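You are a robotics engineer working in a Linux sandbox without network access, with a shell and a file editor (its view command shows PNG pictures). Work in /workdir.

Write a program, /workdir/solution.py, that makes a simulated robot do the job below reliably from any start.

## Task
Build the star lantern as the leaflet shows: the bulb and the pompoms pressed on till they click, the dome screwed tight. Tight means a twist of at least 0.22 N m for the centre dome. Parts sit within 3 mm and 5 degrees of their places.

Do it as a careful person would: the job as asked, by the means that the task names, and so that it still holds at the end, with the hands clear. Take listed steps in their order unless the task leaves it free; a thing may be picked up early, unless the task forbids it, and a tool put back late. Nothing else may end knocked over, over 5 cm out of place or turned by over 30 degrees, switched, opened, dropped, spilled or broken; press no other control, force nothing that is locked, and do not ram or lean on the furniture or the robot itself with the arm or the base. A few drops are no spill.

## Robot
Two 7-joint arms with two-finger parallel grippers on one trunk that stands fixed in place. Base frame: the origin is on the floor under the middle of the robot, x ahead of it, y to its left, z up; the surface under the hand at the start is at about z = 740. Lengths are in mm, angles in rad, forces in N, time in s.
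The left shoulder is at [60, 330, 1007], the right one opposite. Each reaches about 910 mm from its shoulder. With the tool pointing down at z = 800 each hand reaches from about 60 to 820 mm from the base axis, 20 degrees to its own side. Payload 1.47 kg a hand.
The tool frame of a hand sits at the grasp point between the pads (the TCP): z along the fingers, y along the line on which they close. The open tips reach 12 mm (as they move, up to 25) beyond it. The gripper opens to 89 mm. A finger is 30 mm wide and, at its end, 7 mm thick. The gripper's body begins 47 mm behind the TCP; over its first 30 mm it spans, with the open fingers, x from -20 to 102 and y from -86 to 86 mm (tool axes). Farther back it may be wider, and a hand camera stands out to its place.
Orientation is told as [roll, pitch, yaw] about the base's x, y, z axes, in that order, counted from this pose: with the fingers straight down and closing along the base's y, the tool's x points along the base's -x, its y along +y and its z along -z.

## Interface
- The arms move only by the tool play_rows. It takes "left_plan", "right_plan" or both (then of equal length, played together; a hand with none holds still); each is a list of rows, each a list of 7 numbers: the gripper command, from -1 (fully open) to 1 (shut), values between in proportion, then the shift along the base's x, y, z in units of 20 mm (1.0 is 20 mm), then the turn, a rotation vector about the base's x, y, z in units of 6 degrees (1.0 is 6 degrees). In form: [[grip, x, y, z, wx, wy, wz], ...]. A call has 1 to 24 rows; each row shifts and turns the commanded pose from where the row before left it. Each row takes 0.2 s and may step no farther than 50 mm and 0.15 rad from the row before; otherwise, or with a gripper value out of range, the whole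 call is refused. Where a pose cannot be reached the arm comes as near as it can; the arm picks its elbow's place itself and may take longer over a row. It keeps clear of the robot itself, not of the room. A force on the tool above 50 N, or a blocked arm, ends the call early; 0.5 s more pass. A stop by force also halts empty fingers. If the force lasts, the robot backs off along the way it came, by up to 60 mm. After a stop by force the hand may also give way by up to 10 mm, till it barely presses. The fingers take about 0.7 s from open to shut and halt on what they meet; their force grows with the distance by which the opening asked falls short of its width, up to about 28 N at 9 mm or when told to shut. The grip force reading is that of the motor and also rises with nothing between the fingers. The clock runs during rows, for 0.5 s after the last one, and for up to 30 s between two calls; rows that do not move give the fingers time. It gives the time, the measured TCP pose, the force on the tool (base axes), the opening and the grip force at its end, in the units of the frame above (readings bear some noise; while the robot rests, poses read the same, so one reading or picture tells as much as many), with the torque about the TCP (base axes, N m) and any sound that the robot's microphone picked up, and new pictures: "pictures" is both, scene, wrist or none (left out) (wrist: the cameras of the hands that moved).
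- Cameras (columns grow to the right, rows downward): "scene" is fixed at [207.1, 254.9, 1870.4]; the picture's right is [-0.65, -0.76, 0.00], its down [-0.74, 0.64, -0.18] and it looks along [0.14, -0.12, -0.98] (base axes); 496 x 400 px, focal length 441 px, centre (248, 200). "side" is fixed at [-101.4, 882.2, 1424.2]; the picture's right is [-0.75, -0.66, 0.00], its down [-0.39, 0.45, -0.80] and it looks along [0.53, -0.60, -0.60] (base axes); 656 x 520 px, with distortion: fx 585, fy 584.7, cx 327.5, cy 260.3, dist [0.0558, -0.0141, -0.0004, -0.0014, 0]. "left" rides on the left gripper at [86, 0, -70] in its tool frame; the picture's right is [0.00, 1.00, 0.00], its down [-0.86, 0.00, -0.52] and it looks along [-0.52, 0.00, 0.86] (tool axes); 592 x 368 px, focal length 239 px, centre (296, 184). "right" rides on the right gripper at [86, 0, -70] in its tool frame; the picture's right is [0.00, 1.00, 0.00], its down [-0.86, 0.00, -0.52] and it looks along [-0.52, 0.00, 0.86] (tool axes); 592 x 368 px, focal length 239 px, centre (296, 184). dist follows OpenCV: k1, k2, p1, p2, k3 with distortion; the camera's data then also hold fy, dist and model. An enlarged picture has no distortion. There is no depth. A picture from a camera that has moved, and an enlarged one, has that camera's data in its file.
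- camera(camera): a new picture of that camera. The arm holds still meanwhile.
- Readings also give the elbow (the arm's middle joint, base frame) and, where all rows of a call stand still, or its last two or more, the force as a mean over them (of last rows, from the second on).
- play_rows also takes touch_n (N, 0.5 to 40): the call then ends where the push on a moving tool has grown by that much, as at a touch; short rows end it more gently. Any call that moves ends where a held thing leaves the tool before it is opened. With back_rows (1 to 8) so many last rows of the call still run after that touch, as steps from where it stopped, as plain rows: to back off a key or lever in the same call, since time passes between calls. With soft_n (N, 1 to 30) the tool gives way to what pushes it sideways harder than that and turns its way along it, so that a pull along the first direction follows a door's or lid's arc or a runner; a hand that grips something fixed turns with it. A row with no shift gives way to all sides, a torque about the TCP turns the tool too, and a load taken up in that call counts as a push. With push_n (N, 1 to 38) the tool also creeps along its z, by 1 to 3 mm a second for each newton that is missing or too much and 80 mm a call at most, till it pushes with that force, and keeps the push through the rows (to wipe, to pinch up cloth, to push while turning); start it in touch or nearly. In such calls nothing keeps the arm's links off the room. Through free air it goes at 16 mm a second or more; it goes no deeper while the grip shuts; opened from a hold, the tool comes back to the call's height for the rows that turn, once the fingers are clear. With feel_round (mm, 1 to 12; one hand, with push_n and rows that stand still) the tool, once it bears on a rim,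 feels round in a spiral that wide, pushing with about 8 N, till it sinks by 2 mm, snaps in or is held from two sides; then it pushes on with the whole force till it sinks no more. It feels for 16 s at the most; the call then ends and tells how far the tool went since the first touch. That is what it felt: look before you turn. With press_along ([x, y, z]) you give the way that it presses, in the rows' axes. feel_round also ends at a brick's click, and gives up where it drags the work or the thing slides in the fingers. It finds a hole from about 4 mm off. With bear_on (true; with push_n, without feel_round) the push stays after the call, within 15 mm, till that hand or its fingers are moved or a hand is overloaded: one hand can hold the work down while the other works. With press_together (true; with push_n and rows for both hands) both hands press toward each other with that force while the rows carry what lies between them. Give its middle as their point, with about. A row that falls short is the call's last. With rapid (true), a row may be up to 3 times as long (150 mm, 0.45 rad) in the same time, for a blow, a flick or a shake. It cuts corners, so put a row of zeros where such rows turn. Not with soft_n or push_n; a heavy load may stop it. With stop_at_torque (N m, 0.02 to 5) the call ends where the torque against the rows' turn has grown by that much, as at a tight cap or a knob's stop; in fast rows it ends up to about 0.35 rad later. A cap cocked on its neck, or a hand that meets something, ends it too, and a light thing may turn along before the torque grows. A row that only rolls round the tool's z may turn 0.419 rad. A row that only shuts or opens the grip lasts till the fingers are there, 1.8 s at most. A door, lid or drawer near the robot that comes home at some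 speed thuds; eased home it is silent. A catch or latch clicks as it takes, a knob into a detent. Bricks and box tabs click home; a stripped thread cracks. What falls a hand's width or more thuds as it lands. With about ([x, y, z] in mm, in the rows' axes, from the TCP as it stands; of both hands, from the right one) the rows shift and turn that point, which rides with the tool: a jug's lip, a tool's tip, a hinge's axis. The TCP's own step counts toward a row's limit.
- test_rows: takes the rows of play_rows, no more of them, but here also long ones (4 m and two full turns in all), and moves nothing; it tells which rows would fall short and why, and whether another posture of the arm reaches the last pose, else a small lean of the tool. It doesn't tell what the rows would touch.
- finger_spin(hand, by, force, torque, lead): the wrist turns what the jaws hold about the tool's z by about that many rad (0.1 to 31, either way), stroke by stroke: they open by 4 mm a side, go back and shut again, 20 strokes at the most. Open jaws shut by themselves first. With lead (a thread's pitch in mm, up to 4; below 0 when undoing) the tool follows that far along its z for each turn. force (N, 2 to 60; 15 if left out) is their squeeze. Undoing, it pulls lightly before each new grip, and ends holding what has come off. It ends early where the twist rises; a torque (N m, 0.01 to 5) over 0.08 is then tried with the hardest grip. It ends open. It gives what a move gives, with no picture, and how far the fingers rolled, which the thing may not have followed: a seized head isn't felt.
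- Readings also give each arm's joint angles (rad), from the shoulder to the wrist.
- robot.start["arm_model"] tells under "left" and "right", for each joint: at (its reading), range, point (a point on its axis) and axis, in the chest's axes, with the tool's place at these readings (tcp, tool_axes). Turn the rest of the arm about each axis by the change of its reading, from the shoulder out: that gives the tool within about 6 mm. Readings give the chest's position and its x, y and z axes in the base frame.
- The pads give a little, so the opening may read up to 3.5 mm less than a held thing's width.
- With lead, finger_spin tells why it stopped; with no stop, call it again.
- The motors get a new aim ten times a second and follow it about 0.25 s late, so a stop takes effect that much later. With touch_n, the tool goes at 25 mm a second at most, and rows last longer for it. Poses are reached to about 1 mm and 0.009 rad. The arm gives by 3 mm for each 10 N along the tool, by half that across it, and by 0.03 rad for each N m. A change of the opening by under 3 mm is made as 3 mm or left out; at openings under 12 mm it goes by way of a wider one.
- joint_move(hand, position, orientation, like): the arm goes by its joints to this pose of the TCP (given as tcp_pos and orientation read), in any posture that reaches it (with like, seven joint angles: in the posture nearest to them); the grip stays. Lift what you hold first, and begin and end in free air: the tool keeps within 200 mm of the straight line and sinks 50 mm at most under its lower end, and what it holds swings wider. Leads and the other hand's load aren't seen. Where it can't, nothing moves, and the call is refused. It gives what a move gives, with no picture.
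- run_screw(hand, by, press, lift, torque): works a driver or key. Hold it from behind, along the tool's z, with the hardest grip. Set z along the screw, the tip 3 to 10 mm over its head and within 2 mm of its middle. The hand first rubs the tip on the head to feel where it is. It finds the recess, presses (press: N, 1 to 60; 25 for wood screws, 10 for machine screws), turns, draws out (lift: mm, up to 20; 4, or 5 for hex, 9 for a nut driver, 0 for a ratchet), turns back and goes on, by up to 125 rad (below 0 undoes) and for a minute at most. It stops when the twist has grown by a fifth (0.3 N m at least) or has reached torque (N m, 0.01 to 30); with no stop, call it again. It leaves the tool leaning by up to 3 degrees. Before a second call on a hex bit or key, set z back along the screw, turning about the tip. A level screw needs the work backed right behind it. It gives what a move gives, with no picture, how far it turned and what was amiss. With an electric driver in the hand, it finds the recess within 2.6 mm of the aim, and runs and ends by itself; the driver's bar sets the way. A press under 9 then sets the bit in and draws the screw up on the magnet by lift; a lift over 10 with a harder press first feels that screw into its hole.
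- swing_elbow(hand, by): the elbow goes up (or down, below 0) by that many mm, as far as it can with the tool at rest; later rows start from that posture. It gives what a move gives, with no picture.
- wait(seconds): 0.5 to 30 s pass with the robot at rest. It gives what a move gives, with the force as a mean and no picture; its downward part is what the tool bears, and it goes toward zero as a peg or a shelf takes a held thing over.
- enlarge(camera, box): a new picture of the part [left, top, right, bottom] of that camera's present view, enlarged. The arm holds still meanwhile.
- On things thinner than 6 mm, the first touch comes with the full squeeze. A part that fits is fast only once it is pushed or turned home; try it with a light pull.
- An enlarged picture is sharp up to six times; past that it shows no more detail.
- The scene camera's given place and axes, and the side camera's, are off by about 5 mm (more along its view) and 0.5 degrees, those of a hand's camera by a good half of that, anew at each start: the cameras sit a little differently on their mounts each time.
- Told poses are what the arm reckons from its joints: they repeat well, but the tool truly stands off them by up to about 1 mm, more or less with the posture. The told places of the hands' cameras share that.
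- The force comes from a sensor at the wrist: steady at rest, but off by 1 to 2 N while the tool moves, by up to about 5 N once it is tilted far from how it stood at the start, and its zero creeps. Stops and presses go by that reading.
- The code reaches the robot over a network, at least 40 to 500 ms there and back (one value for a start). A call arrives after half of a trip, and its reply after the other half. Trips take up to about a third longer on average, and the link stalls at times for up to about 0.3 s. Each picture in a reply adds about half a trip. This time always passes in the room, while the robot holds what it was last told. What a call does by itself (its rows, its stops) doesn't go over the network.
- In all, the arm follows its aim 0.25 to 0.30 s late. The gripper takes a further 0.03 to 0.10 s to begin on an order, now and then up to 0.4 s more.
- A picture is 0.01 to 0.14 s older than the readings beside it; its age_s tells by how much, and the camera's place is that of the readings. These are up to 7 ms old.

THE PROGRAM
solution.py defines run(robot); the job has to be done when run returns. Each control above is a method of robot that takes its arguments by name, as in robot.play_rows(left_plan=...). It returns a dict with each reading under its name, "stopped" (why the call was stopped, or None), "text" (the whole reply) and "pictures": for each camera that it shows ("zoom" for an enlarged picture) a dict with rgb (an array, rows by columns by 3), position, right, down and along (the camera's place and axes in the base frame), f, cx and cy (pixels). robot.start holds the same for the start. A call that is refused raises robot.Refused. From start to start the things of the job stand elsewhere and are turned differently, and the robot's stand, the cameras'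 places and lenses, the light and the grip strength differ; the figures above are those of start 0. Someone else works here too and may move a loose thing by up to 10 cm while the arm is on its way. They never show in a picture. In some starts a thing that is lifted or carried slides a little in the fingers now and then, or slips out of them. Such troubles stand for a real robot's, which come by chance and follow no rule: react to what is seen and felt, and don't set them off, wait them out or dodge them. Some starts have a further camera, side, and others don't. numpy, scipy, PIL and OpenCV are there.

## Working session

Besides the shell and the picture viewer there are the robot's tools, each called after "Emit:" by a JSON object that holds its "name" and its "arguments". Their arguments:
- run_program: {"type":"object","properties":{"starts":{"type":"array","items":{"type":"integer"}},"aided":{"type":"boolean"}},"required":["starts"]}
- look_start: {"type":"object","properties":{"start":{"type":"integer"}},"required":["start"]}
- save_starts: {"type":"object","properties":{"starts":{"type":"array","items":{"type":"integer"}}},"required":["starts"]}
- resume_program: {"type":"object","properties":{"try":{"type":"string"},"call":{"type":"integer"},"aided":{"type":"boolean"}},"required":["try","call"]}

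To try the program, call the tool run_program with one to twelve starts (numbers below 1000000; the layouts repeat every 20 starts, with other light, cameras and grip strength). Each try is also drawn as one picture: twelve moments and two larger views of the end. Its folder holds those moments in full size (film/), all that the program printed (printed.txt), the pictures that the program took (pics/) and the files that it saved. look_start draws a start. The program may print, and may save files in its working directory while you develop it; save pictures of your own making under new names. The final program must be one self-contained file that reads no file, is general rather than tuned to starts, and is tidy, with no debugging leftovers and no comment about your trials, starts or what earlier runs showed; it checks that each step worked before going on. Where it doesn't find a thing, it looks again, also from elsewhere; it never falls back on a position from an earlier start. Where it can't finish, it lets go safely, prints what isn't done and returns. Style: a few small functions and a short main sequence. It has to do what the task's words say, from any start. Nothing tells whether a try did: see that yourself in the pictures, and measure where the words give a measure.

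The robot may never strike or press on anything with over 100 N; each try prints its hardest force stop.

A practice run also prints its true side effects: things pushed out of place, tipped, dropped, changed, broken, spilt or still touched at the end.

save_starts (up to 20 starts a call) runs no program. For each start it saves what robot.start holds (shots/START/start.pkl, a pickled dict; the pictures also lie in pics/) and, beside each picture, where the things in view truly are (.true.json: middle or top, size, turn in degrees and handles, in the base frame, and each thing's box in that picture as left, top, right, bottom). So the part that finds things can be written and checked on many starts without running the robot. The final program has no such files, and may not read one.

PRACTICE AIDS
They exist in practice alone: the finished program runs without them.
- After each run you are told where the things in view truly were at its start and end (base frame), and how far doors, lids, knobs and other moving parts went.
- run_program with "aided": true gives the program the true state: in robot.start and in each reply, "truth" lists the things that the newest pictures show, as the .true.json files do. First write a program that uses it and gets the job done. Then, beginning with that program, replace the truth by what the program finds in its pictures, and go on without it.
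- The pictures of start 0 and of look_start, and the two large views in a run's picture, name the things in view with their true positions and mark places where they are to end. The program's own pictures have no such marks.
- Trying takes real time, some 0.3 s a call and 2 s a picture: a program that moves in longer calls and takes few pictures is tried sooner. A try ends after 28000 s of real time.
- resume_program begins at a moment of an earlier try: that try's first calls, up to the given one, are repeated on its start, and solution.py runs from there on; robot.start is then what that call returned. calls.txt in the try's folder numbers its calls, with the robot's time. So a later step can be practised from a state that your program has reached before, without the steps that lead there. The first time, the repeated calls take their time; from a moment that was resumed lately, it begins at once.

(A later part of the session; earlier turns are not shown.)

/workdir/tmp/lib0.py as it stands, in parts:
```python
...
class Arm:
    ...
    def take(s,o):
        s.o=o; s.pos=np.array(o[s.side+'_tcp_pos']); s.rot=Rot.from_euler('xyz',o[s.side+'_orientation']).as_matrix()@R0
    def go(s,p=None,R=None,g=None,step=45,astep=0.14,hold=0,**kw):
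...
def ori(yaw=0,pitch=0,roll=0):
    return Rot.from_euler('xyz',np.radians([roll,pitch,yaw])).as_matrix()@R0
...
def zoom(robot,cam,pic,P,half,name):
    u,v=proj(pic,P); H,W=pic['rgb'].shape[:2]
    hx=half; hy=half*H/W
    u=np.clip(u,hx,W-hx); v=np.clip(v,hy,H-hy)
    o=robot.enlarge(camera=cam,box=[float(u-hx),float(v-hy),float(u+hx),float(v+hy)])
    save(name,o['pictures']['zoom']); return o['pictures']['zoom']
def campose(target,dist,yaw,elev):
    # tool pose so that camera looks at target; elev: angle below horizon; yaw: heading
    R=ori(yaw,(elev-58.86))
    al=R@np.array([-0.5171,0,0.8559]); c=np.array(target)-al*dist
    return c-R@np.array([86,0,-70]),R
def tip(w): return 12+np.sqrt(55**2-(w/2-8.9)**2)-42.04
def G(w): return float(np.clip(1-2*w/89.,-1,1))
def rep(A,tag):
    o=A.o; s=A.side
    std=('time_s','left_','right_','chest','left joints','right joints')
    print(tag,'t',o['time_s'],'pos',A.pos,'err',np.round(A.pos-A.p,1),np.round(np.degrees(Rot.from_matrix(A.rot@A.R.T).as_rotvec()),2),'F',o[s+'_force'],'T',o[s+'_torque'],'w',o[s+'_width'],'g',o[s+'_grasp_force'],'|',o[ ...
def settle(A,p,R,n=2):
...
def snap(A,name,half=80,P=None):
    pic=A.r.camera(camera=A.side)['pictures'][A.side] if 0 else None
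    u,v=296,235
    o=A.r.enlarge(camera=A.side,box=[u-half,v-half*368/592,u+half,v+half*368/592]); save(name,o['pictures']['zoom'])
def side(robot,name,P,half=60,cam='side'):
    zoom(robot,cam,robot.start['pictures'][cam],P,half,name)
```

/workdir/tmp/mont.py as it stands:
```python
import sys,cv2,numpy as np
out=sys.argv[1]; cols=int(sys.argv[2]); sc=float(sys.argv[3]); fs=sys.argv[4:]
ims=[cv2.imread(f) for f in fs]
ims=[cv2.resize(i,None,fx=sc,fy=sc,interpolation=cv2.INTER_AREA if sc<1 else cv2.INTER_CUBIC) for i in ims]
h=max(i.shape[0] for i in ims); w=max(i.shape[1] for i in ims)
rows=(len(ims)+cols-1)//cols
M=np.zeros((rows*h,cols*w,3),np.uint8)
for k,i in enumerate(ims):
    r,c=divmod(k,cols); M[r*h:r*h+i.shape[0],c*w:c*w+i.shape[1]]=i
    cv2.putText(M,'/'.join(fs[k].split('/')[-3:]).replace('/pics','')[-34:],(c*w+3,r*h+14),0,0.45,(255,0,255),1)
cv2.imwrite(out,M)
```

View /workdir/tmp/m2.png

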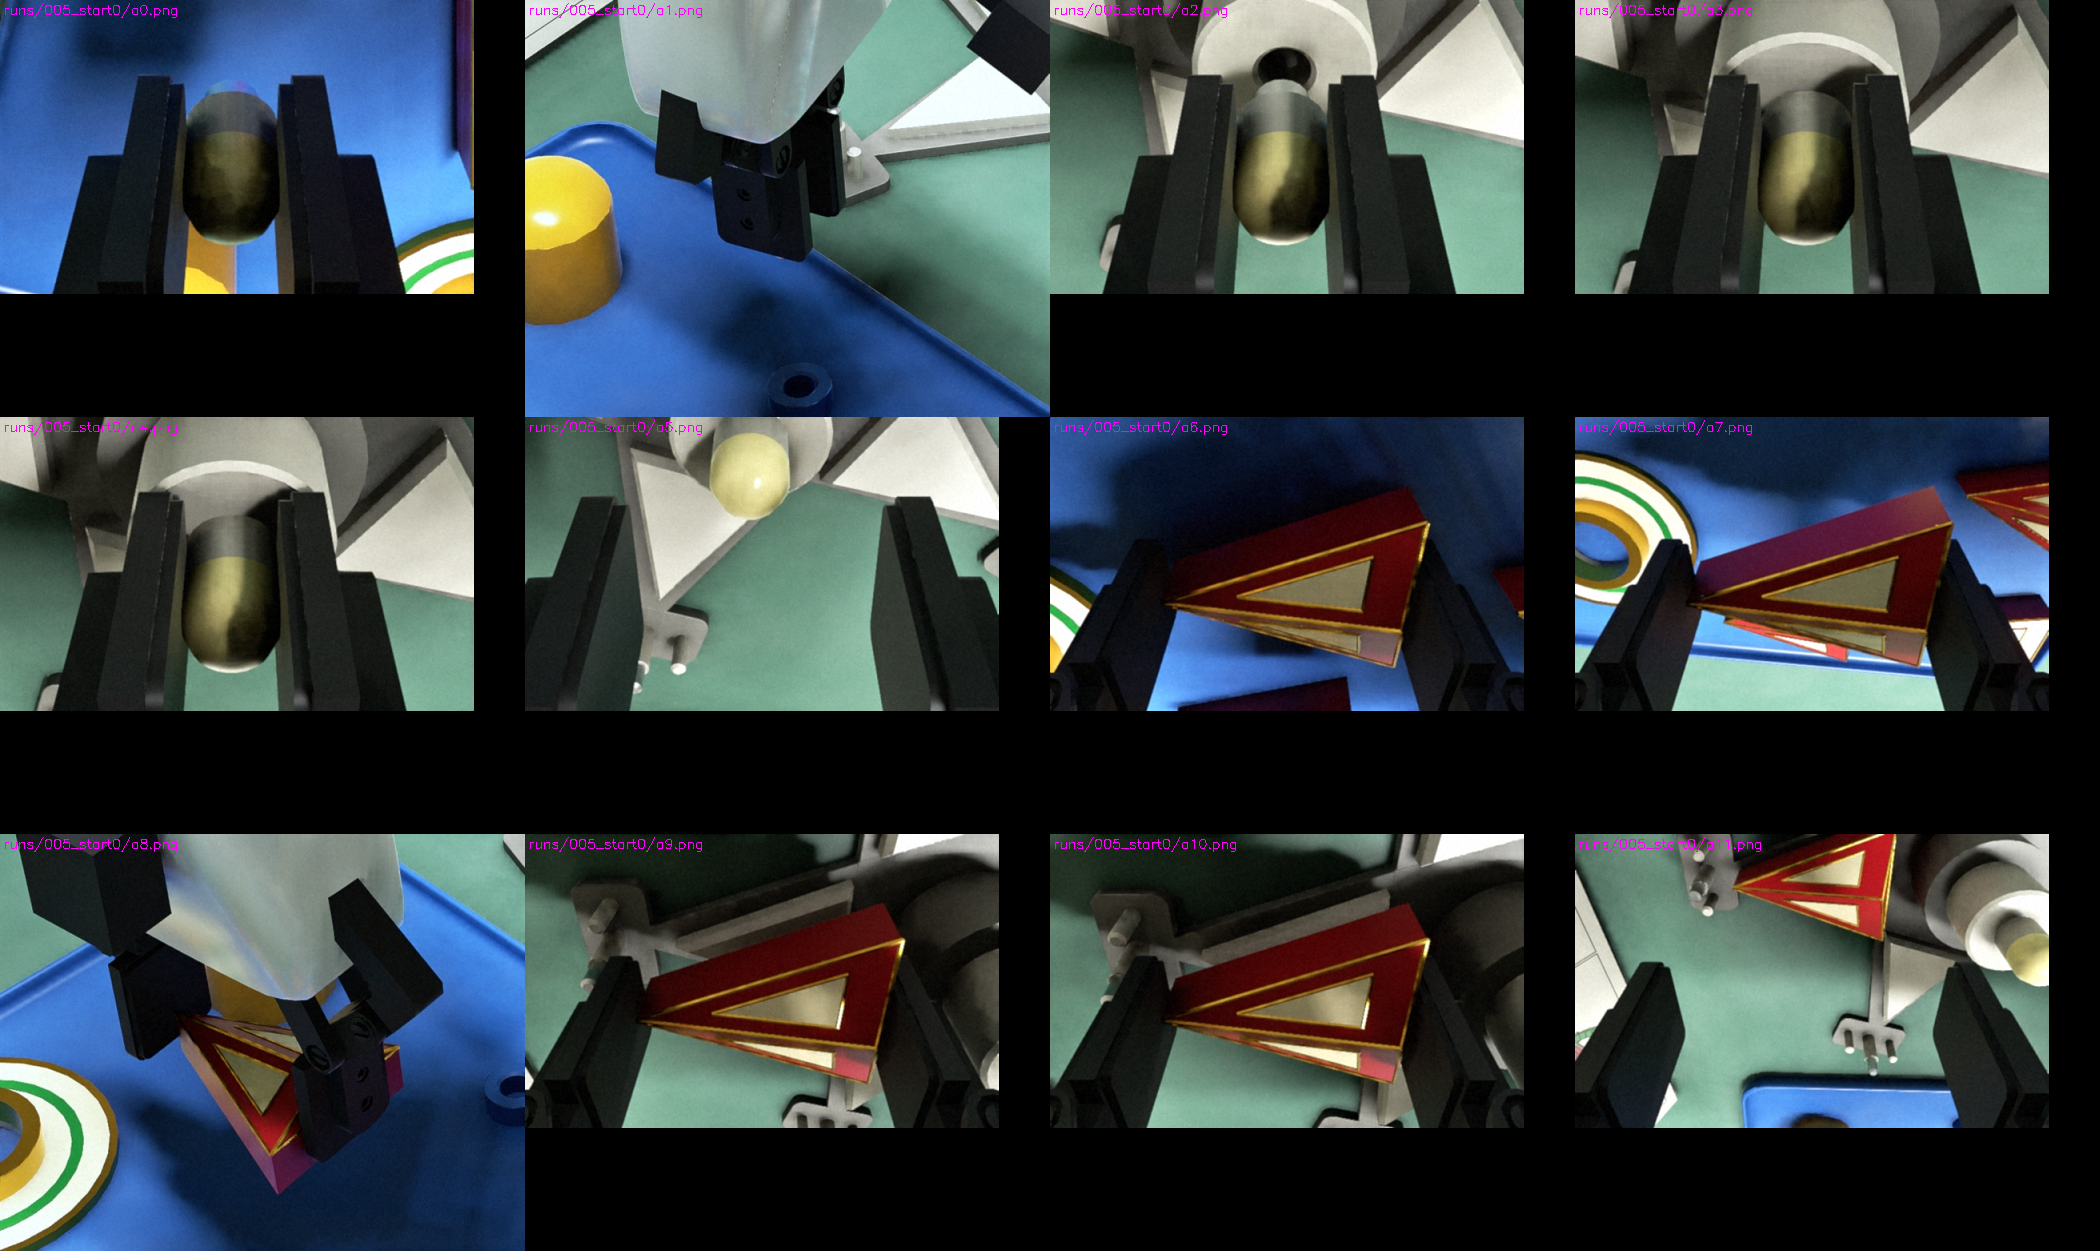

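```bash
cd /workdir
sed -i 's/^def rep(A,tag):/def rep(A,tag):/; s/if not l.startswith(std)\]/if not l.startswith(std+("stopped",))]/; s/,o\[.stopped.\],.|./,str(o["stopped"])[:70],"|"/' tmp/lib0.py
cat tmp/lib0.py > solution.py; cat >> solution.py <<'E'
def run(robot):
    L=Arm(robot,'left'); Rr=Arm(robot,'right')
    hub=np.array([492.2,225.2,0]); D=lambda a: np.array([np.cos(np.radians(a)),np.sin(np.radians(a)),0])
    L.go(L.p+[0,0,20],g=G(69))
    # probe with empty fingers over boss 2
    a=145; c=hub+D(a)*75.7; R=ori(a-90)
    L.go(c+[0,0,850],R); L.go(c+[0,0,795],R); L.go(c+[0,0,768],step=2,touch_n=4); rep(L,'touch')
    for i in range(2): L.go(L.p-[0,0,2],hold=2); rep(L,'press')
    side(robot,'b0',hub+[0,0,800],55)
    L.go(c+[0,0,850])
    # photograph gripper
    L.go([400,60,900],ori(90)); p,R=campose([400,60,910],230,60,5); 
    R=ori(90,-50); p=np.array([400,-170,940])-R@np.array([86,0,-70]); print(p)
    L.go([400,60,900],ori(180))
    L.go([400,100,900],ori(270))
    for w in (69,17):
        L.go(g=G(w)); side(robot,f'b{w}',L.pos+[0,0,20],55)
    L.go([480,300,900],ori(131),g=G(69)); side(robot,f'b1',L.pos+[0,0,20],70); print(L.pos,L.o['left_orientation'])
    L.go(g=G(17)); side(robot,f'b2',L.pos+[0,0,20],70)
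    L.go([480,300,900],ori(41),g=G(69)); side(robot,f'b3',L.pos+[0,0,20],70); print(L.pos,L.o['left_orientation'])
    # halo
    R=ori(60); c=np.array([557.8,583.8,0]); z=744+6.5+tip(48.5)
    L.go(c+[0,0,860],R,g=G(70)); L.go(c+[0,0,z]); rep(L,'at halo'); L.go(g=1.); rep(L,'shut')
    L.go(c+[0,0,865]); L.go(hub+[0,0,865]); rep(L,'over'); snap(L,'b4',150)
    L.go(hub+[0,0,835]); L.go(hub+[0,0,795],step=2,touch_n=5); rep(L,'touch'); snap(L,'b5',150)
    L.go(g=G(70)); L.go(hub+[0,0,870]); snap(L,'b6',150)
    # dome
    c=np.array([555.9,459,0]); z=744+14+tip(47.5)
    L.go(c+[0,0,870],R,g=G(75)); L.go(c+[0,0,z]); rep(L,'at dome'); L.go(g=1.); rep(L,'shut')
    L.go(c+[0,0,875]); L.go(hub+[0,0,875]); rep(L,'over'); snap(L,'b7',150)
    L.go(hub+[0,0,845]); L.go(hub+[0,0,815],step=2,touch_n=5); rep(L,'touch'); snap(L,'b8',150)
E
head -3 runs/005_start0/calls.txt; tail -3 runs/005_start0/calls.txt
```

```text
1 2.9 s play_rows
2 5.1 s play_rows
3 6.0 s play_rows
48 49.2 s play_rows
49 50.2 s play_rows
50 50.4 s enlarge
```

```bash
cd /workdir; python3 - <<'E'
for f in ('tmp/lib0.py','solution.py'):
    s=open(f).read()
    s=s.replace("    zoom(robot,cam,robot.start['pictures'][cam],P,half,name)","    if cam not in CAM: CAM[cam]=robot.camera(camera=cam)['pictures'][cam]\n    zoom(robot,cam,CAM[cam],P,half,name)\nCAM={}")
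    open(f,'w').write(s)
E
```

```text
(no output)
```

Emit:
{"name": "resume_program", "arguments": {"try": "005_start0", "call": 49, "aided": true}}

```text
start 0: the program ran to its end; ended at 109 s after 43 calls; force stops 0; side effects: parol dome is still touched; picture: runs/006_start0/film.png
truly, at the start (base frame, mm): lantern frame middle [500.0, 225.0, 768.0], turned -89.0 degrees; star point middle [359.0, 618.0, 757.0], turned -9.0 degrees; ring arc middle [362.0, -42.0, 752.0], turned -5.0 degrees; star point middle [357.0, 531.0, 757.0], turned -5.0 degrees; ring arc middle [418.0, -46.0, 752.0], turned -5.0 degrees; star point middle [356.0, 444.0, 757.0], turned -1.0 degrees; ring arc middle [474.0, -50.0, 752.0], turned -5.0 degrees; star point middle [459.0, 620.0, 757.0], turned 3.0 degrees; ring arc middle [529.0, -55.0, 752.0], turned -5.0 degrees; star point middle [457.0, 533.0, 757.0], turned 7.0 degrees; ring arc middle [585.0, -59.0, 752.0], turned -5.0 degrees; halo disc middle [558.0, 584.0, 751.0], turned -91.0 degrees; pompom middle [349.0, -169.0, 756.0], turned -95.0 degrees; pompom middle [407.0, -174.0, 756.0], turned -95.0 degrees; pompom middle [465.0, -178.0, 756.0], turned -95.0 degrees; pompom middle [522.0, -183.0, 756.0], turned -95.0 degrees
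truly, at the end (base frame, mm): lantern frame middle [500.0, 225.0, 768.0], turned -89.0 degrees; star point middle [359.0, 618.0, 757.0], turned -9.0 degrees; ring arc middle [362.0, -42.0, 752.0], turned -5.0 degrees; star point middle [357.0, 531.0, 757.0], turned -5.0 degrees; ring arc middle [418.0, -46.0, 752.0], turned -5.0 degrees; star point middle [356.0, 444.0, 757.0], turned -1.0 degrees; ring arc middle [474.0, -50.0, 752.0], turned -5.0 degrees; star point middle [459.0, 619.0, 757.0], turned 3.0 degrees; ring arc middle [529.0, -55.0, 752.0], turned -5.0 degrees; star point middle [568.0, 226.0, 758.0], turned 1.0 degrees; ring arc middle [585.0, -59.0, 752.0], turned -5.0 degrees; halo disc middle [492.0, 226.0, 778.0], turned -91.0 degrees; pompom middle [349.0, -169.0, 756.0], turned -95.0 degrees; pompom middle [407.0, -174.0, 756.0], turned -95.0 degrees; pompom middle [465.0, -178.0, 756.0], turned -95.0 degrees; pompom middle [522.0, -183.0, 756.0], turned -95.0 degrees
touch t 56.4 pos [430.7 268.  780.9] err [0. 0. 0.] [0. 0. 0.] F [0.1, 0.3, 0.7] T [0.0, 0.07, 0.0] w 69.1 g 0.2 | stopped in row 10 (left hand): the force on the tool changed by as muc | []
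press t 57.6 pos [430.9 267.9 780.7] err [ 0.2 -0.1  1.8] [0.19 0.07 0.  ] F [-0.9, 0.0, 5.3] T [0.13, 0.22, 0.0] w 69.1 g 0.3 | None | []
press t 59.4 pos [432.2 267.1 780.3] err [ 1.5 -0.9  3.4] [ 0.5   0.21 -0.11] F [0.7, 0.0, 8.8] T [0.26, 0.34, -0.02] w 69.6 g 2.4 | None | []
[400.         -61.09715455 960.88468943]
[479.6 299.7 899.7] [0.003, -0.002, 2.283]
[479.4 299.2 900.1] [-0.007, 0.004, 0.716]
at halo t 83.8 pos [557.  582.7 773.3] err [-0.8 -1.1  0. ] [ 0.16  0.04 -0.07] F [-0.1, -0.1, 0.0] T [0.02, 0.0, -0.01] w 68.5 g 0.2 | None | []
shut t 85.4 pos [557.  582.6 773.4] err [-0.8 -1.2  0.1] [ 0.16  0.04 -0.07] F [-0.1, -0.1, 0.1] T [-0.01, -0.02, -0.01] w 48.8 g 28.1 | None | []
over t 89.0 pos [491.1 225.7 864.8] err [-1.1  0.5 -0.2] [-0.36 -0.06  0.1 ] F [0.2, 0.9, -0.6] T [-0.11, 0.02, -0.01] w 48.8 g 27.7 | None | []
touch t 94.6 pos [491.3 225.  800.8] err [0. 0. 0.] [0. 0. 0.] F [0.2, -0.2, 0.5] T [0.03, 0.08, 0.0] w 48.8 g 27.7 | stopped in row 19 (left hand): the force on the tool changed by as muc | []
at dome t 100.1 pos [555.2 458.5 780.9] err [-0.7 -0.5 -0. ] [-0.1   0.06 -0.01] F [0.3, 0.2, -0.3] T [-0.02, 0.05, 0.0] w 74.9 g 0.0 | None | []
shut t 101.9 pos [555.1 458.6 781. ] err [-0.8 -0.4  0.1] [-0.16 -0.04 -0.01] F [0.2, 0.1, -0.4] T [0.0, 0.03, 0.0] w 47.7 g 27.6 | None | []
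over t 105.0 pos [492.3 225.1 874.8] err [ 0.1 -0.1 -0.2] [-0.1   0.06 -0.01] F [0.2, 0.4, -0.6] T [-0.05, 0.01, -0.01] w 47.7 g 27.8 | None | []
touch t 108.8 pos [492.  224.7 828.3] err [0. 0. 0.] [0. 0. 0.] F [0.5, 0.1, 0.3] T [-0.02, 0.04, 0.0] w 47.7 g 28.3 | stopped in row 11 (left hand): the force on the tool changed by as muc | []
```

```bash
cd /workdir; F=$(ls -d runs/* | tail -1); echo $F; cat $F/printed.txt | head -8; python3 tmp/mont.py tmp/m2.png 4 .75 $F/b{0,1,2,3,4,5,6,7,8}.png
```

```text
runs/006_start0
touch t 56.4 pos [430.7 268.  780.9] err [0. 0. 0.] [0. 0. 0.] F [0.1, 0.3, 0.7] T [0.0, 0.07, 0.0] w 69.1 g 0.2 | stopped in row 10 (left hand): the force on the tool changed by as muc | []
press t 57.6 pos [430.9 267.9 780.7] err [ 0.2 -0.1  1.8] [0.19 0.07 0.  ] F [-0.9, 0.0, 5.3] T [0.13, 0.22, 0.0] w 69.1 g 0.3 | None | []
press t 59.4 pos [432.2 267.1 780.3] err [ 1.5 -0.9  3.4] [ 0.5   0.21 -0.11] F [0.7, 0.0, 8.8] T [0.26, 0.34, -0.02] w 69.6 g 2.4 | None | []
[400.         -61.09715455 960.88468943]
[479.6 299.7 899.7] [0.003, -0.002, 2.283]
[479.4 299.2 900.1] [-0.007, 0.004, 0.716]
at halo t 83.8 pos [557.  582.7 773.3] err [-0.8 -1.1  0. ] [ 0.16  0.04 -0.07] F [-0.1, -0.1, 0.0] T [0.02, 0.0, -0.01] w 68.5 g 0.2 | None | []
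shut t 85.4 pos [557.  582.6 773.4] err [-0.8 -1.2  0.1] [ 0.16  0.04 -0.07] F [-0.1, -0.1, 0.1] T [-0.01, -0.02, -0.01] w 48.8 g 28.1 | None | []
```

View /workdir/tmp/m2.png

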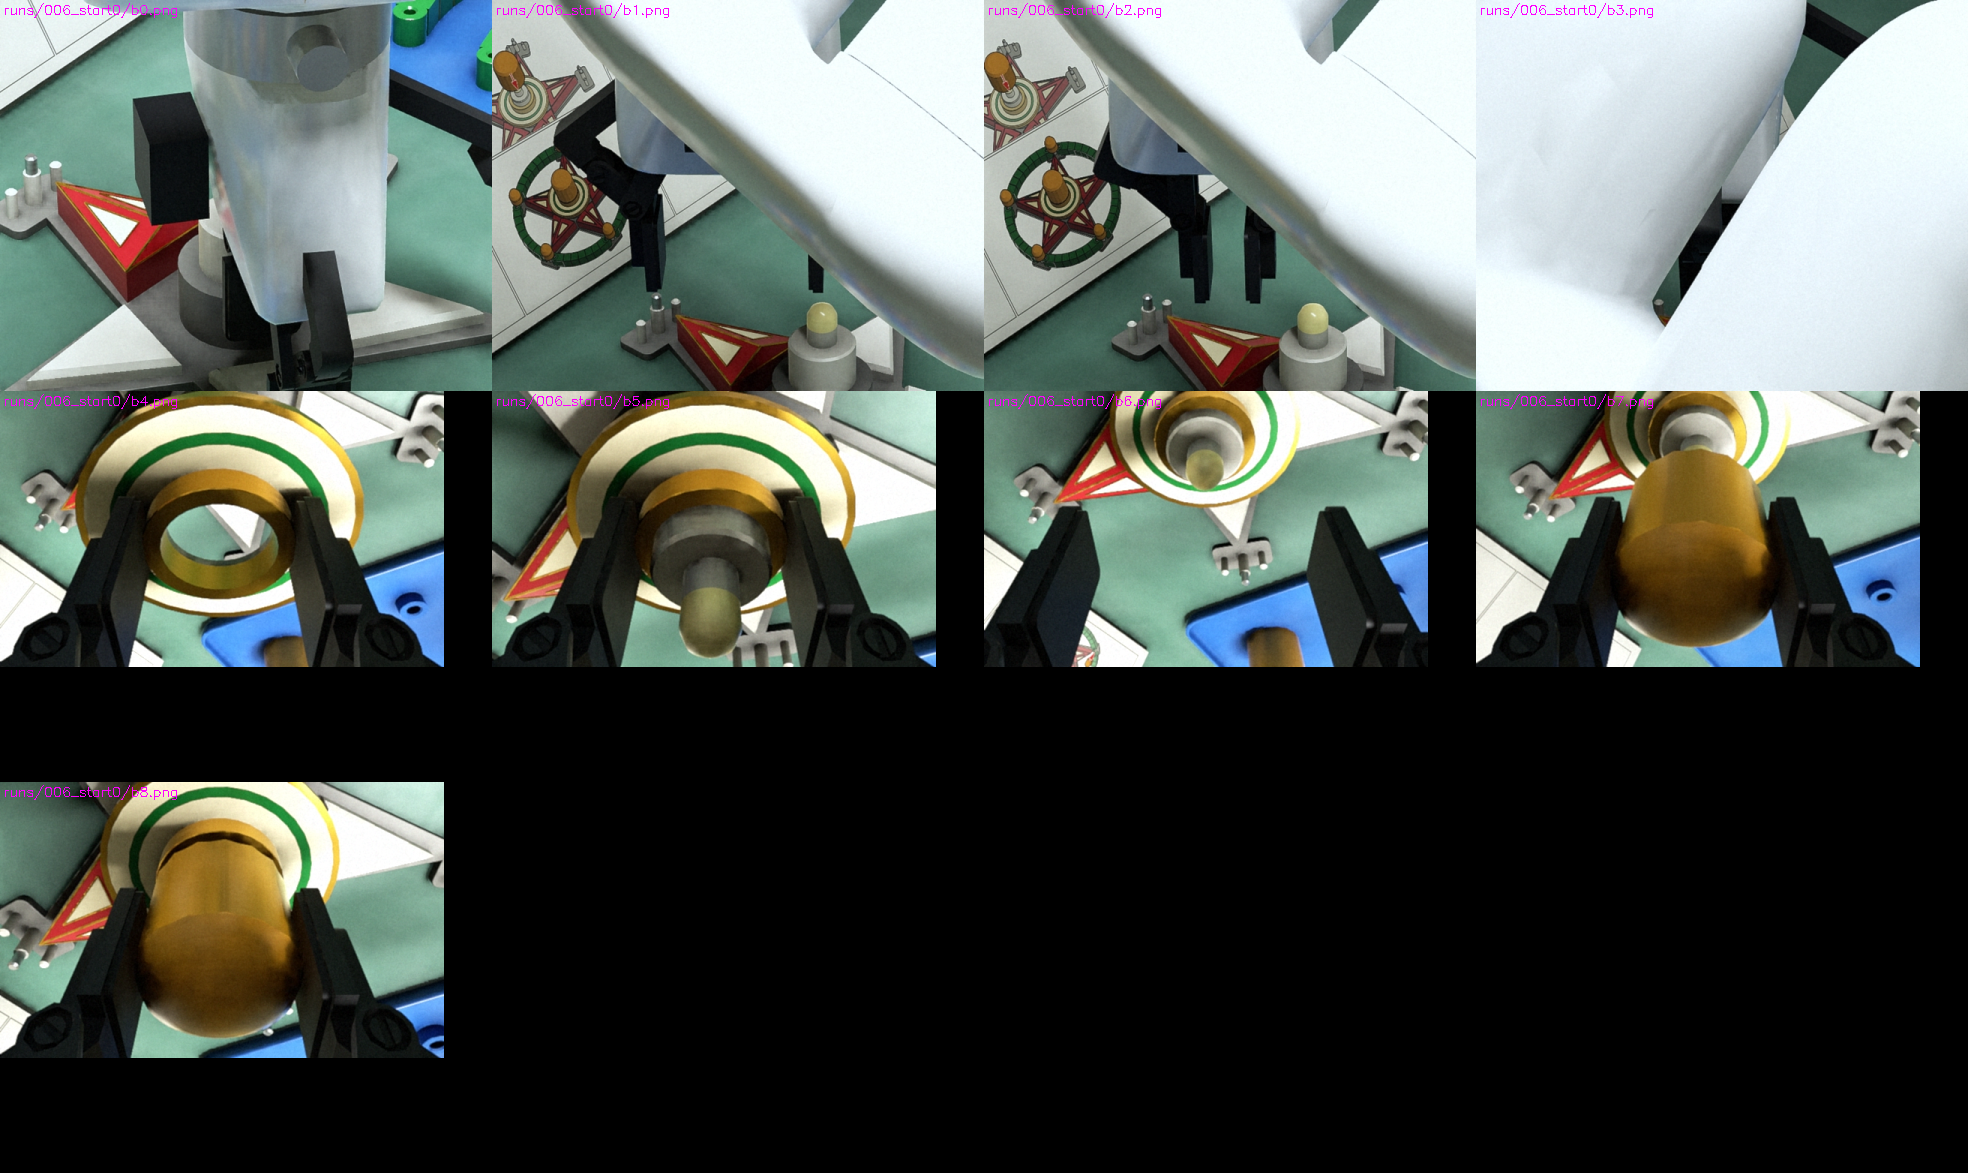

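```bash
cd /workdir
tail -3 runs/006_start0/calls.txt
cat tmp/lib0.py > solution.py; cat >> solution.py <<'E'
def run(robot):
    L=Arm(robot,'left'); L.g=1.
    L.go(L.p-[0,0,1]); rep(L,'press')
    def turn(deg,**kw):
        n=int(np.ceil(abs(deg)/12)); o=robot.play_rows(left_plan=[[L.g,0,0,0,0,0,deg/n/6]]*n,**kw); L.take(o); L.p=L.pos.copy(); L.R=L.rot.copy(); rep(L,f'turn {np.degrees(o["left_orientation"][2]):.0f}')
        return o
    turn(-55,push_n=5,stop_at_torque=0.3)
    for k in range(3):
        L.go(g=G(62)); turn(270); L.go(g=1.)
        for i in range(3):
            o=turn(-90,push_n=5,stop_at_torque=0.3)
            if o['stopped']: break
        print([t for t in robot.camera(camera='left')['truth'] if 'frame' in t['name']])
        if o['stopped']: break
    print(o['text'])
    snap(L,'c0',150)
    o=robot.wait(seconds=1); L.take(o); rep(L,'wait')
    o=robot.finger_spin(hand='left',by=3,torque=0.3,lead=2,force=20); L.take(o); rep(L,'spin'); snap(L,'c1',150)
E
```

```text
90 106.0 s play_rows
91 108.8 s play_rows
92 108.9 s enlarge
```

Emit:
{"name": "resume_program", "arguments": {"try": "006_start0", "call": 91, "aided": true}}

```text
start 0: the program ran to its end; ended at 184 s after 27 calls; force stops 0; side effects: none; picture: runs/007_start0/film.png
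truly, at the start (base frame, mm): lantern frame middle [500.0, 225.0, 768.0], turned -89.0 degrees; star point middle [359.0, 618.0, 757.0], turned -9.0 degrees; ring arc middle [362.0, -42.0, 752.0], turned -5.0 degrees; star point middle [357.0, 531.0, 757.0], turned -5.0 degrees; ring arc middle [418.0, -46.0, 752.0], turned -5.0 degrees; star point middle [356.0, 444.0, 757.0], turned -1.0 degrees; ring arc middle [474.0, -50.0, 752.0], turned -5.0 degrees; star point middle [459.0, 620.0, 757.0], turned 3.0 degrees; ring arc middle [529.0, -55.0, 752.0], turned -5.0 degrees; star point middle [457.0, 533.0, 757.0], turned 7.0 degrees; ring arc middle [585.0, -59.0, 752.0], turned -5.0 degrees; halo disc middle [558.0, 584.0, 751.0], turned -91.0 degrees; pompom middle [349.0, -169.0, 756.0], turned -95.0 degrees; pompom middle [407.0, -174.0, 756.0], turned -95.0 degrees; pompom middle [465.0, -178.0, 756.0], turned -95.0 degrees; pompom middle [522.0, -183.0, 756.0], turned -95.0 degrees
truly, at the end (base frame, mm): lantern frame middle [498.0, 232.0, 768.0], turned -41.0 degrees; star point middle [359.0, 618.0, 757.0], turned -9.0 degrees; ring arc middle [362.0, -42.0, 752.0], turned -5.0 degrees; star point middle [357.0, 531.0, 757.0], turned -5.0 degrees; ring arc middle [418.0, -46.0, 752.0], turned -5.0 degrees; star point middle [356.0, 444.0, 757.0], turned -1.0 degrees; ring arc middle [474.0, -50.0, 752.0], turned -5.0 degrees; star point middle [459.0, 619.0, 757.0], turned 3.0 degrees; ring arc middle [529.0, -55.0, 752.0], turned -5.0 degrees; star point middle [542.0, 284.0, 758.0], turned 49.0 degrees; ring arc middle [585.0, -59.0, 752.0], turned -5.0 degrees; halo disc middle [493.0, 227.0, 778.0], turned -43.0 degrees; pompom middle [349.0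, -169.0, 756.0], turned -95.0 degrees; pompom middle [407.0, -174.0, 756.0], turned -95.0 degrees; pompom middle [465.0, -178.0, 756.0], turned -95.0 degrees; pompom middle [522.0, -183.0, 756.0], turned -95.0 degrees
9.0, 56.0], 'yaw': -90.0, 'tilt': 0, 'foot_top_z': [740.0, 796.0]}]
turn -85 t 133.5 pos [492.1 225.7 822.3] err [0. 0. 0.] [0. 0. 0.] F [0.3, 0.0, -0.4] T [0.0, 0.04, 0.0] w 61.6 g 0.1 | None | []
turn -175 t 137.6 pos [492.6 225.  821.2] err [0. 0. 0.] [0. 0. 0.] F [0.0, -0.7, 3.5] T [0.02, 0.06, 0.03] w 47.7 g 28.6 | None | []
turn 95 t 139.8 pos [492.2 224.6 820.4] err [0. 0. 0.] [0. 0. 0.] F [-0.9, 0.7, 5.2] T [-0.06, 0.18, 0.03] w 47.7 g 27.6 | None | []
turn 5 t 142.1 pos [492.2 224.8 819.5] err [0. 0. 0.] [0. 0. 0.] F [-1.0, 1.4, 4.2] T [0.03, 0.09, 0.03] w 47.7 g 28.2 | None | []
[{'name': 'lantern frame', 'centre': [500.0, 225.0, 768.0], 'size': [272.0, 259.0, 56.0], 'yaw': -91.0, 'tilt': 0, 'foot_top_z': [740.0, 796.0]}]
turn -85 t 149.0 pos [492.3 225.1 817.9] err [0. 0. 0.] [0. 0. 0.] F [0.3, -0.2, -0.2] T [0.03, 0.04, -0.01] w 61.6 g 0.1 | None | []
turn -175 t 152.8 pos [492.1 225.1 817. ] err [0. 0. 0.] [0. 0. 0.] F [0.9, -0.8, 1.8] T [-0.05, -0.01, 0.0] w 47.7 g 27.6 | None | []
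turn 95 t 155.8 pos [492.2 225.  816.7] err [0. 0. 0.] [0. 0. 0.] F [0.4, 0.1, 4.1] T [0.03, 0.27, 0.13] w 47.7 g 27.6 | None | []
turn 5 t 159.3 pos [492.3 225.5 816.7] err [0. 0. 0.] [0. 0. 0.] F [-0.6, 0.7, 4.7] T [0.0, 0.02, 0.17] w 47.7 g 27.9 | None | []
[{'name': 'lantern frame', 'centre': [487.0, 221.0, 768.0], 'size': [272.0, 259.0, 56.0], 'yaw': 130.0, 'tilt': 0, 'foot_top_z': [740.0, 796.0]}]
time_s: 159.3
left_tcp_pos: [492.3, 225.5, 816.7]
left_orientation: [-0.002, 0.007, 0.093]
left_force: [-0.6, 0.7, 4.7]
left_torque: [0.0, 0.02, 0.17]
left_width: 47.7
left_grasp_force: 27.9
left_joint angles: [2.025, -1.066, -1.616, 2.22, -1.171, 1.243, -2.028]
left_elbow: [219.9, 538.9, 1147.1]
right_tcp_pos: [441.4, -139.2, 1064.8]
right_orientation: [0.0, 0.0, 0.002]
right_force: [0.0, 0.0, -0.1]
right_torque: [-0.01, 0.0, 0.0]
right_width: 88.8
right_grasp_force: 0.1
right_joint angles: [1.45, -0.293, -0.857, 1.948, -0.223, 1.395, -2.485]
right_elbow: [93.1, -386.1, 1296.9]
left joints allow a turn about the tool's z of: [1.047, -5.76]
chest position: [-0.1, -0.0, 1006.9]
chest axes: [[1.0, 0.0, 0.0001], [0.0, 1.0, 0.0], [-0.0001, 0.0, 1.0]]
wait t 161.2 pos [492.4 225.3 816.7] err [ 0.1 -0.2  0. ] [ 0.01 -0.11 -0.4 ] F [0.1, 0.5, 3.8] T [-0.23, -0.19, -0.12] w 47.7 g 28.1 | None | []
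spin t 184.1 pos [492.3 226.2 817.1] err [0.  0.7 0.4] [ 0.53 -0.03  7.96] F [0.1, 0.2, -0.3] T [-0.02, 0.01, -0.01] w 70.4 g 0.1 | None | ['fingers rolled: 3.002', 'strokes: 3']
```

```bash
cd /workdir; head -12 runs/007_start0/printed.txt | cut -c1-220
```

```text
press t 109.6 pos [491.9 224.8 828.5] err [0. 0. 1.] [0. 0. 0.] F [-0.4, 0.8, 2.4] T [-0.03, 0.02, 0.0] w 47.7 g 27.3 | None | []
turn 5 t 111.3 pos [491.8 225.1 828.1] err [0. 0. 0.] [0. 0. 0.] F [-1.7, 1.2, 4.5] T [-0.02, 0.03, 0.03] w 47.7 g 27.7 | None | []
turn -85 t 118.2 pos [492.4 225.3 826.1] err [0. 0. 0.] [0. 0. 0.] F [0.2, -0.1, -0.4] T [0.01, 0.04, -0.01] w 61.6 g 0.1 | None | []
turn -175 t 122.1 pos [492.2 224.5 825.7] err [0. 0. 0.] [0. 0. 0.] F [0.4, -0.3, 3.0] T [-0.04, 0.11, 0.03] w 47.7 g 27.4 | None | []
turn 95 t 124.3 pos [492.3 224.9 825. ] err [0. 0. 0.] [0. 0. 0.] F [0.3, 0.2, 2.9] T [-0.05, 0.12, 0.03] w 47.7 g 27.3 | None | []
turn 5 t 126.6 pos [492.5 224.8 824.2] err [0. 0. 0.] [0. 0. 0.] F [-1.3, 1.9, 6.3] T [-0.02, 0.12, 0.03] w 47.7 g 27.3 | None | []
[{'name': 'lantern frame', 'centre': [500.0, 225.0, 768.0], 'size': [272.0, 259.0, 56.0], 'yaw': -90.0, 'tilt': 0, 'foot_top_z': [740.0, 796.0]}]
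turn -85 t 133.5 pos [492.1 225.7 822.3] err [0. 0. 0.] [0. 0. 0.] F [0.3, 0.0, -0.4] T [0.0, 0.04, 0.0] w 61.6 g 0.1 | None | []
turn -175 t 137.6 pos [492.6 225.  821.2] err [0. 0. 0.] [0. 0. 0.] F [0.0, -0.7, 3.5] T [0.02, 0.06, 0.03] w 47.7 g 28.6 | None | []
turn 95 t 139.8 pos [492.2 224.6 820.4] err [0. 0. 0.] [0. 0. 0.] F [-0.9, 0.7, 5.2] T [-0.06, 0.18, 0.03] w 47.7 g 27.6 | None | []
turn 5 t 142.1 pos [492.2 224.8 819.5] err [0. 0. 0.] [0. 0. 0.] F [-1.0, 1.4, 4.2] T [0.03, 0.09, 0.03] w 47.7 g 28.2 | None | []
[{'name': 'lantern frame', 'centre': [500.0, 225.0, 768.0], 'size': [272.0, 259.0, 56.0], 'yaw': -91.0, 'tilt': 0, 'foot_top_z': [740.0, 796.0]}]
```

```bash
cd /workdir
sed -n '103,111p' runs/007_start0/calls.txt
cat tmp/lib0.py > solution.py; cat >> solution.py <<'E'
def run(robot):
    L=Arm(robot,'left'); L.g=1.
    def turn(deg,st=12,hold=0,**kw):
        n=int(np.ceil(abs(deg)/st)); o=robot.play_rows(left_plan=[[L.g,0,0,0,0,0,deg/n/6]]*n+[[L.g,0,0,0,0,0,0]]*hold,**kw); L.take(o); L.p=L.pos.copy(); L.R=L.rot.copy(); rep(L,f'turn {np.degrees(o["left_orientation"][2]):.0f}')
        return o
    fr=lambda: print([(t['centre'],t['yaw']) for t in robot.camera(camera='left')['truth'] if 'frame' in t['name']])
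    L.go(g=1.)
    turn(-200,10,push_n=8,stop_at_torque=0.06); fr()
    for i in range(14):
        turn(-6,3,2,push_n=18)
        if i%3==2: fr()
    snap(L,'c0',150)
E
```

```text
103 135.3 s play_rows
104 137.6 s play_rows
105 139.8 s play_rows
106 142.1 s play_rows
107 142.2 s camera
108 143.7 s play_rows
109 149.0 s play_rows
110 150.5 s play_rows
111 152.8 s play_rows
```

Emit:
{"name": "resume_program", "arguments": {"try": "007_start0", "call": 109, "aided": true}}

```text
start 0: the program ran to its end; ended at 178 s after 22 calls; force stops 0; side effects: parol halo is still touched; parol dome is still touched; picture: runs/008_start0/film.png
truly, at the start (base frame, mm): lantern frame middle [500.0, 225.0, 768.0], turned -89.0 degrees; star point middle [359.0, 618.0, 757.0], turned -9.0 degrees; ring arc middle [362.0, -42.0, 752.0], turned -5.0 degrees; star point middle [357.0, 531.0, 757.0], turned -5.0 degrees; ring arc middle [418.0, -46.0, 752.0], turned -5.0 degrees; star point middle [356.0, 444.0, 757.0], turned -1.0 degrees; ring arc middle [474.0, -50.0, 752.0], turned -5.0 degrees; star point middle [459.0, 620.0, 757.0], turned 3.0 degrees; ring arc middle [529.0, -55.0, 752.0], turned -5.0 degrees; star point middle [457.0, 533.0, 757.0], turned 7.0 degrees; ring arc middle [585.0, -59.0, 752.0], turned -5.0 degrees; halo disc middle [558.0, 584.0, 751.0], turned -91.0 degrees; pompom middle [349.0, -169.0, 756.0], turned -95.0 degrees; pompom middle [407.0, -174.0, 756.0], turned -95.0 degrees; pompom middle [465.0, -178.0, 756.0], turned -95.0 degrees; pompom middle [522.0, -183.0, 756.0], turned -95.0 degrees
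truly, at the end (base frame, mm): lantern frame middle [501.0, 214.0, 768.0], turned -136.0 degrees; star point middle [359.0, 618.0, 757.0], turned -9.0 degrees; ring arc middle [362.0, -42.0, 752.0], turned -5.0 degrees; star point middle [357.0, 531.0, 757.0], turned -5.0 degrees; ring arc middle [418.0, -46.0, 752.0], turned -5.0 degrees; star point middle [356.0, 444.0, 757.0], turned -1.0 degrees; ring arc middle [474.0, -50.0, 752.0], turned -5.0 degrees; star point middle [459.0, 619.0, 757.0], turned 3.0 degrees; ring arc middle [529.0, -55.0, 752.0], turned -5.0 degrees; star point middle [548.0, 165.0, 758.0], turned -46.0 degrees; ring arc middle [585.0, -59.0, 752.0], turned -5.0 degrees; halo disc middle [496.0, 220.0, 778.0], turned -139.0 degrees; pompom middle [349.0, -169.0, 756.0], turned -95.0 degrees; pompom middle [407.0, -174.0, 756.0], turned -95.0 degrees; pompom middle [465.0, -178.0, 756.0], turned -95.0 degrees; pompom middle [522.0, -183.0, 756.0], turned -95.0 degrees
turn 148 t 156.3 pos [493.1 224.2 816.6] err [0. 0. 0.] [0. 0. 0.] F [-0.5, 0.6, 0.1] T [-0.13, -0.02, 0.02] w 47.7 g 28.0 | stopped in row 14 (left hand): the torque grew by the amount asked; th | []
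[([501.0, 225.0, 768.0], -89.0)]
turn 142 t 158.0 pos [496.1 222.4 816.1] err [0. 0. 0.] [0. 0. 0.] F [-2.1, 0.5, 17.3] T [-0.1, 0.01, 0.19] w 47.7 g 27.8 | None | []
turn 136 t 159.5 pos [496.2 222.4 815.1] err [0. 0. 0.] [0. 0. 0.] F [-2.4, 0.6, 18.1] T [-0.24, 0.24, 0.52] w 47.2 g 27.3 | None | []
turn 131 t 160.9 pos [496.8 222.3 815.3] err [0. 0. 0.] [0. 0. 0.] F [-0.6, 0.8, 19.2] T [-0.15, 0.05, 0.48] w 47.2 g 27.0 | None | []
[([504.0, 222.0, 768.0], -96.0)]
turn 125 t 162.6 pos [497.  222.4 815.1] err [0. 0. 0.] [0. 0. 0.] F [-0.1, -0.6, 16.1] T [-0.08, 0.08, 0.68] w 47.2 g 27.1 | None | []
turn 119 t 164.0 pos [496.9 222.2 815. ] err [0. 0. 0.] [0. 0. 0.] F [-0.8, 1.1, 19.5] T [-0.22, 0.02, 0.4] w 47.2 g 26.8 | None | []
turn 113 t 165.5 pos [497.5 222.5 814.7] err [0. 0. 0.] [0. 0. 0.] F [-0.2, 0.9, 18.4] T [-0.24, 0.01, 0.48] w 47.2 g 27.4 | None | []
[([505.0, 220.0, 768.0], -112.0)]
turn 107 t 167.1 pos [497.2 222.8 814.7] err [0. 0. 0.] [0. 0. 0.] F [1.2, -0.5, 14.9] T [-0.08, -0.14, 0.5] w 47.2 g 27.8 | None | []
turn 101 t 168.6 pos [497.2 222.7 814.4] err [0. 0. 0.] [0. 0. 0.] F [-1.2, 0.6, 18.5] T [-0.07, 0.05, 0.61] w 47.7 g 27.8 | None | []
turn 95 t 170.0 pos [497.5 222.8 814.2] err [0. 0. 0.] [0. 0. 0.] F [2.2, 0.2, 15.2] T [-0.01, 0.03, 0.55] w 47.7 g 27.5 | None | []
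[([504.0, 218.0, 768.0], -127.0)]
turn 89 t 171.6 pos [496.8 222.6 812.6] err [0. 0. 0.] [0. 0. 0.] F [-1.8, 2.0, 19.6] T [-0.05, 0.19, 0.34] w 48.0 g 28.1 | None | []
turn 82 t 173.1 pos [497.  223.6 811. ] err [0. 0. 0.] [0. 0. 0.] F [-0.4, 2.9, 17.2] T [-0.05, 0.11, 0.3] w 48.0 g 28.2 | None | []
turn 77 t 174.5 pos [497.2 223.9 809.6] err [0. 0. 0.] [0. 0. 0.] F [0.4, 2.4, 16.9] T [-0.02, 0.11, 0.33] w 47.2 g 27.2 | None | []
[([503.0, 217.0, 768.0], -129.0)]
turn 71 t 176.2 pos [496.9 223.  808.8] err [0. 0. 0.] [0. 0. 0.] F [-0.6, 1.0, 18.8] T [-0.14, 0.11, 0.52] w 47.2 g 27.4 | None | []
turn 65 t 177.6 pos [496.6 222.1 808.5] err [0. 0. 0.] [0. 0. 0.] F [-0.2, 0.3, 17.8] T [0.03, 0.15, 0.36] w 47.7 g 28.4 | None | []
```

```bash
cd /workdir; F=$(ls -d runs/* | tail -1); echo $F; cut -c1-200 $F/printed.txt | sed 's/err \[0. 0. 0.\] \[0. 0. 0.\]//' | head -12
```

```text
runs/008_start0
turn 148 t 156.3 pos [493.1 224.2 816.6]  F [-0.5, 0.6, 0.1] T [-0.13, -0.02, 0.02] w 47.7 g 28.0 | stopped in row 14 (left hand): the torque grew by the amount asked; th | []
[([501.0, 225.0, 768.0], -89.0)]
turn 142 t 158.0 pos [496.1 222.4 816.1]  F [-2.1, 0.5, 17.3] T [-0.1, 0.01, 0.19] w 47.7 g 27.8 | None | []
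turn 136 t 159.5 pos [496.2 222.4 815.1]  F [-2.4, 0.6, 18.1] T [-0.24, 0.24, 0.52] w 47.2 g 27.3 | None | []
turn 131 t 160.9 pos [496.8 222.3 815.3]  F [-0.6, 0.8, 19.2] T [-0.15, 0.05, 0.48] w 47.2 g 27.0 | None | []
[([504.0, 222.0, 768.0], -96.0)]
turn 125 t 162.6 pos [497.  222.4 815.1]  F [-0.1, -0.6, 16.1] T [-0.08, 0.08, 0.68] w 47.2 g 27.1 | None | []
turn 119 t 164.0 pos [496.9 222.2 815. ]  F [-0.8, 1.1, 19.5] T [-0.22, 0.02, 0.4] w 47.2 g 26.8 | None | []
turn 113 t 165.5 pos [497.5 222.5 814.7]  F [-0.2, 0.9, 18.4] T [-0.24, 0.01, 0.48] w 47.2 g 27.4 | None | []
[([505.0, 220.0, 768.0], -112.0)]
turn 107 t 167.1 pos [497.2 222.8 814.7]  F [1.2, -0.5, 14.9] T [-0.08, -0.14, 0.5] w 47.2 g 27.8 | None | []
turn 101 t 168.6 pos [497.2 222.7 814.4]  F [-1.2, 0.6, 18.5] T [-0.07, 0.05, 0.61] w 47.7 g 27.8 | None | []
```

```bash
cd /workdir
cat tmp/lib0.py > solution.py; cat >> solution.py <<'E'
def run(robot):
    L=Arm(robot,'left'); A=Arm(robot,'right')
    L.go(g=G(70)); L.go(L.p+[0,0,100]); L.go([450,450,950])
    hub=np.array([492.2,225.2,0]); D=lambda a: np.array([np.cos(np.radians(a)),np.sin(np.radians(a)),0])
    c=np.array([482,-50.6,0]); R=ori(-94.6)
    A.go(c+[0,0,830],R,g=G(40)); A.go(c+[0,0,744+4+25]); rep(A,'at arc'); A.go(g=1.); rep(A,'shut'); A.go(c+[0,0,830])
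    c=hub+125.1*D(253); R=ori(-197)
    A.go(c+[0,0,830],R); A.go(c+[0,0,805]); rep(A,'over'); snap(A,'d0',200)
    A.go(c+[0,0,765],step=2,touch_n=5); rep(A,'touch'); snap(A,'d1',200)
    A.go(g=G(35)); A.go(c+[0,0,840]); snap(A,'d2',200)
    c=np.array([465,-178,0]); R=ori(-90)
    A.go(c+[0,0,840],R,g=G(45)); A.go(c+[0,0,744+3+25]); rep(A,'at pom'); A.go(g=1.); rep(A,'shut'); A.go(c+[0,0,830])
    c=hub+125.1*D(289); R=ori(-71)
    A.go(c+[0,0,830],R); A.go(c+[0,0,812]); rep(A,'over'); snap(A,'d3',80)
    A.go(c+[0,0,780],step=2,touch_n=4); rep(A,'touch'); snap(A,'d4',80)
    for i in range(10):
        A.go(A.p-[0,0,1.5]); rep(A,'press')
        if 'snap' in A.o['text'] or abs(A.o['right_force'][2])>38: break
    snap(A,'d5',80)
    A.go(A.p+[0,0,8]); rep(A,'back')
    for i in range(3): A.go(A.p+[0,0,1]); rep(A,'pull')
    A.go(A.pos)
    A.go(g=G(45)); A.go(c+[0,0,830]); snap(A,'d6',100)
    A.go(g=-1.);  A.go(c+[0,0,900]); snap(A,'d7',250)
E
```

```text
(no output)
```

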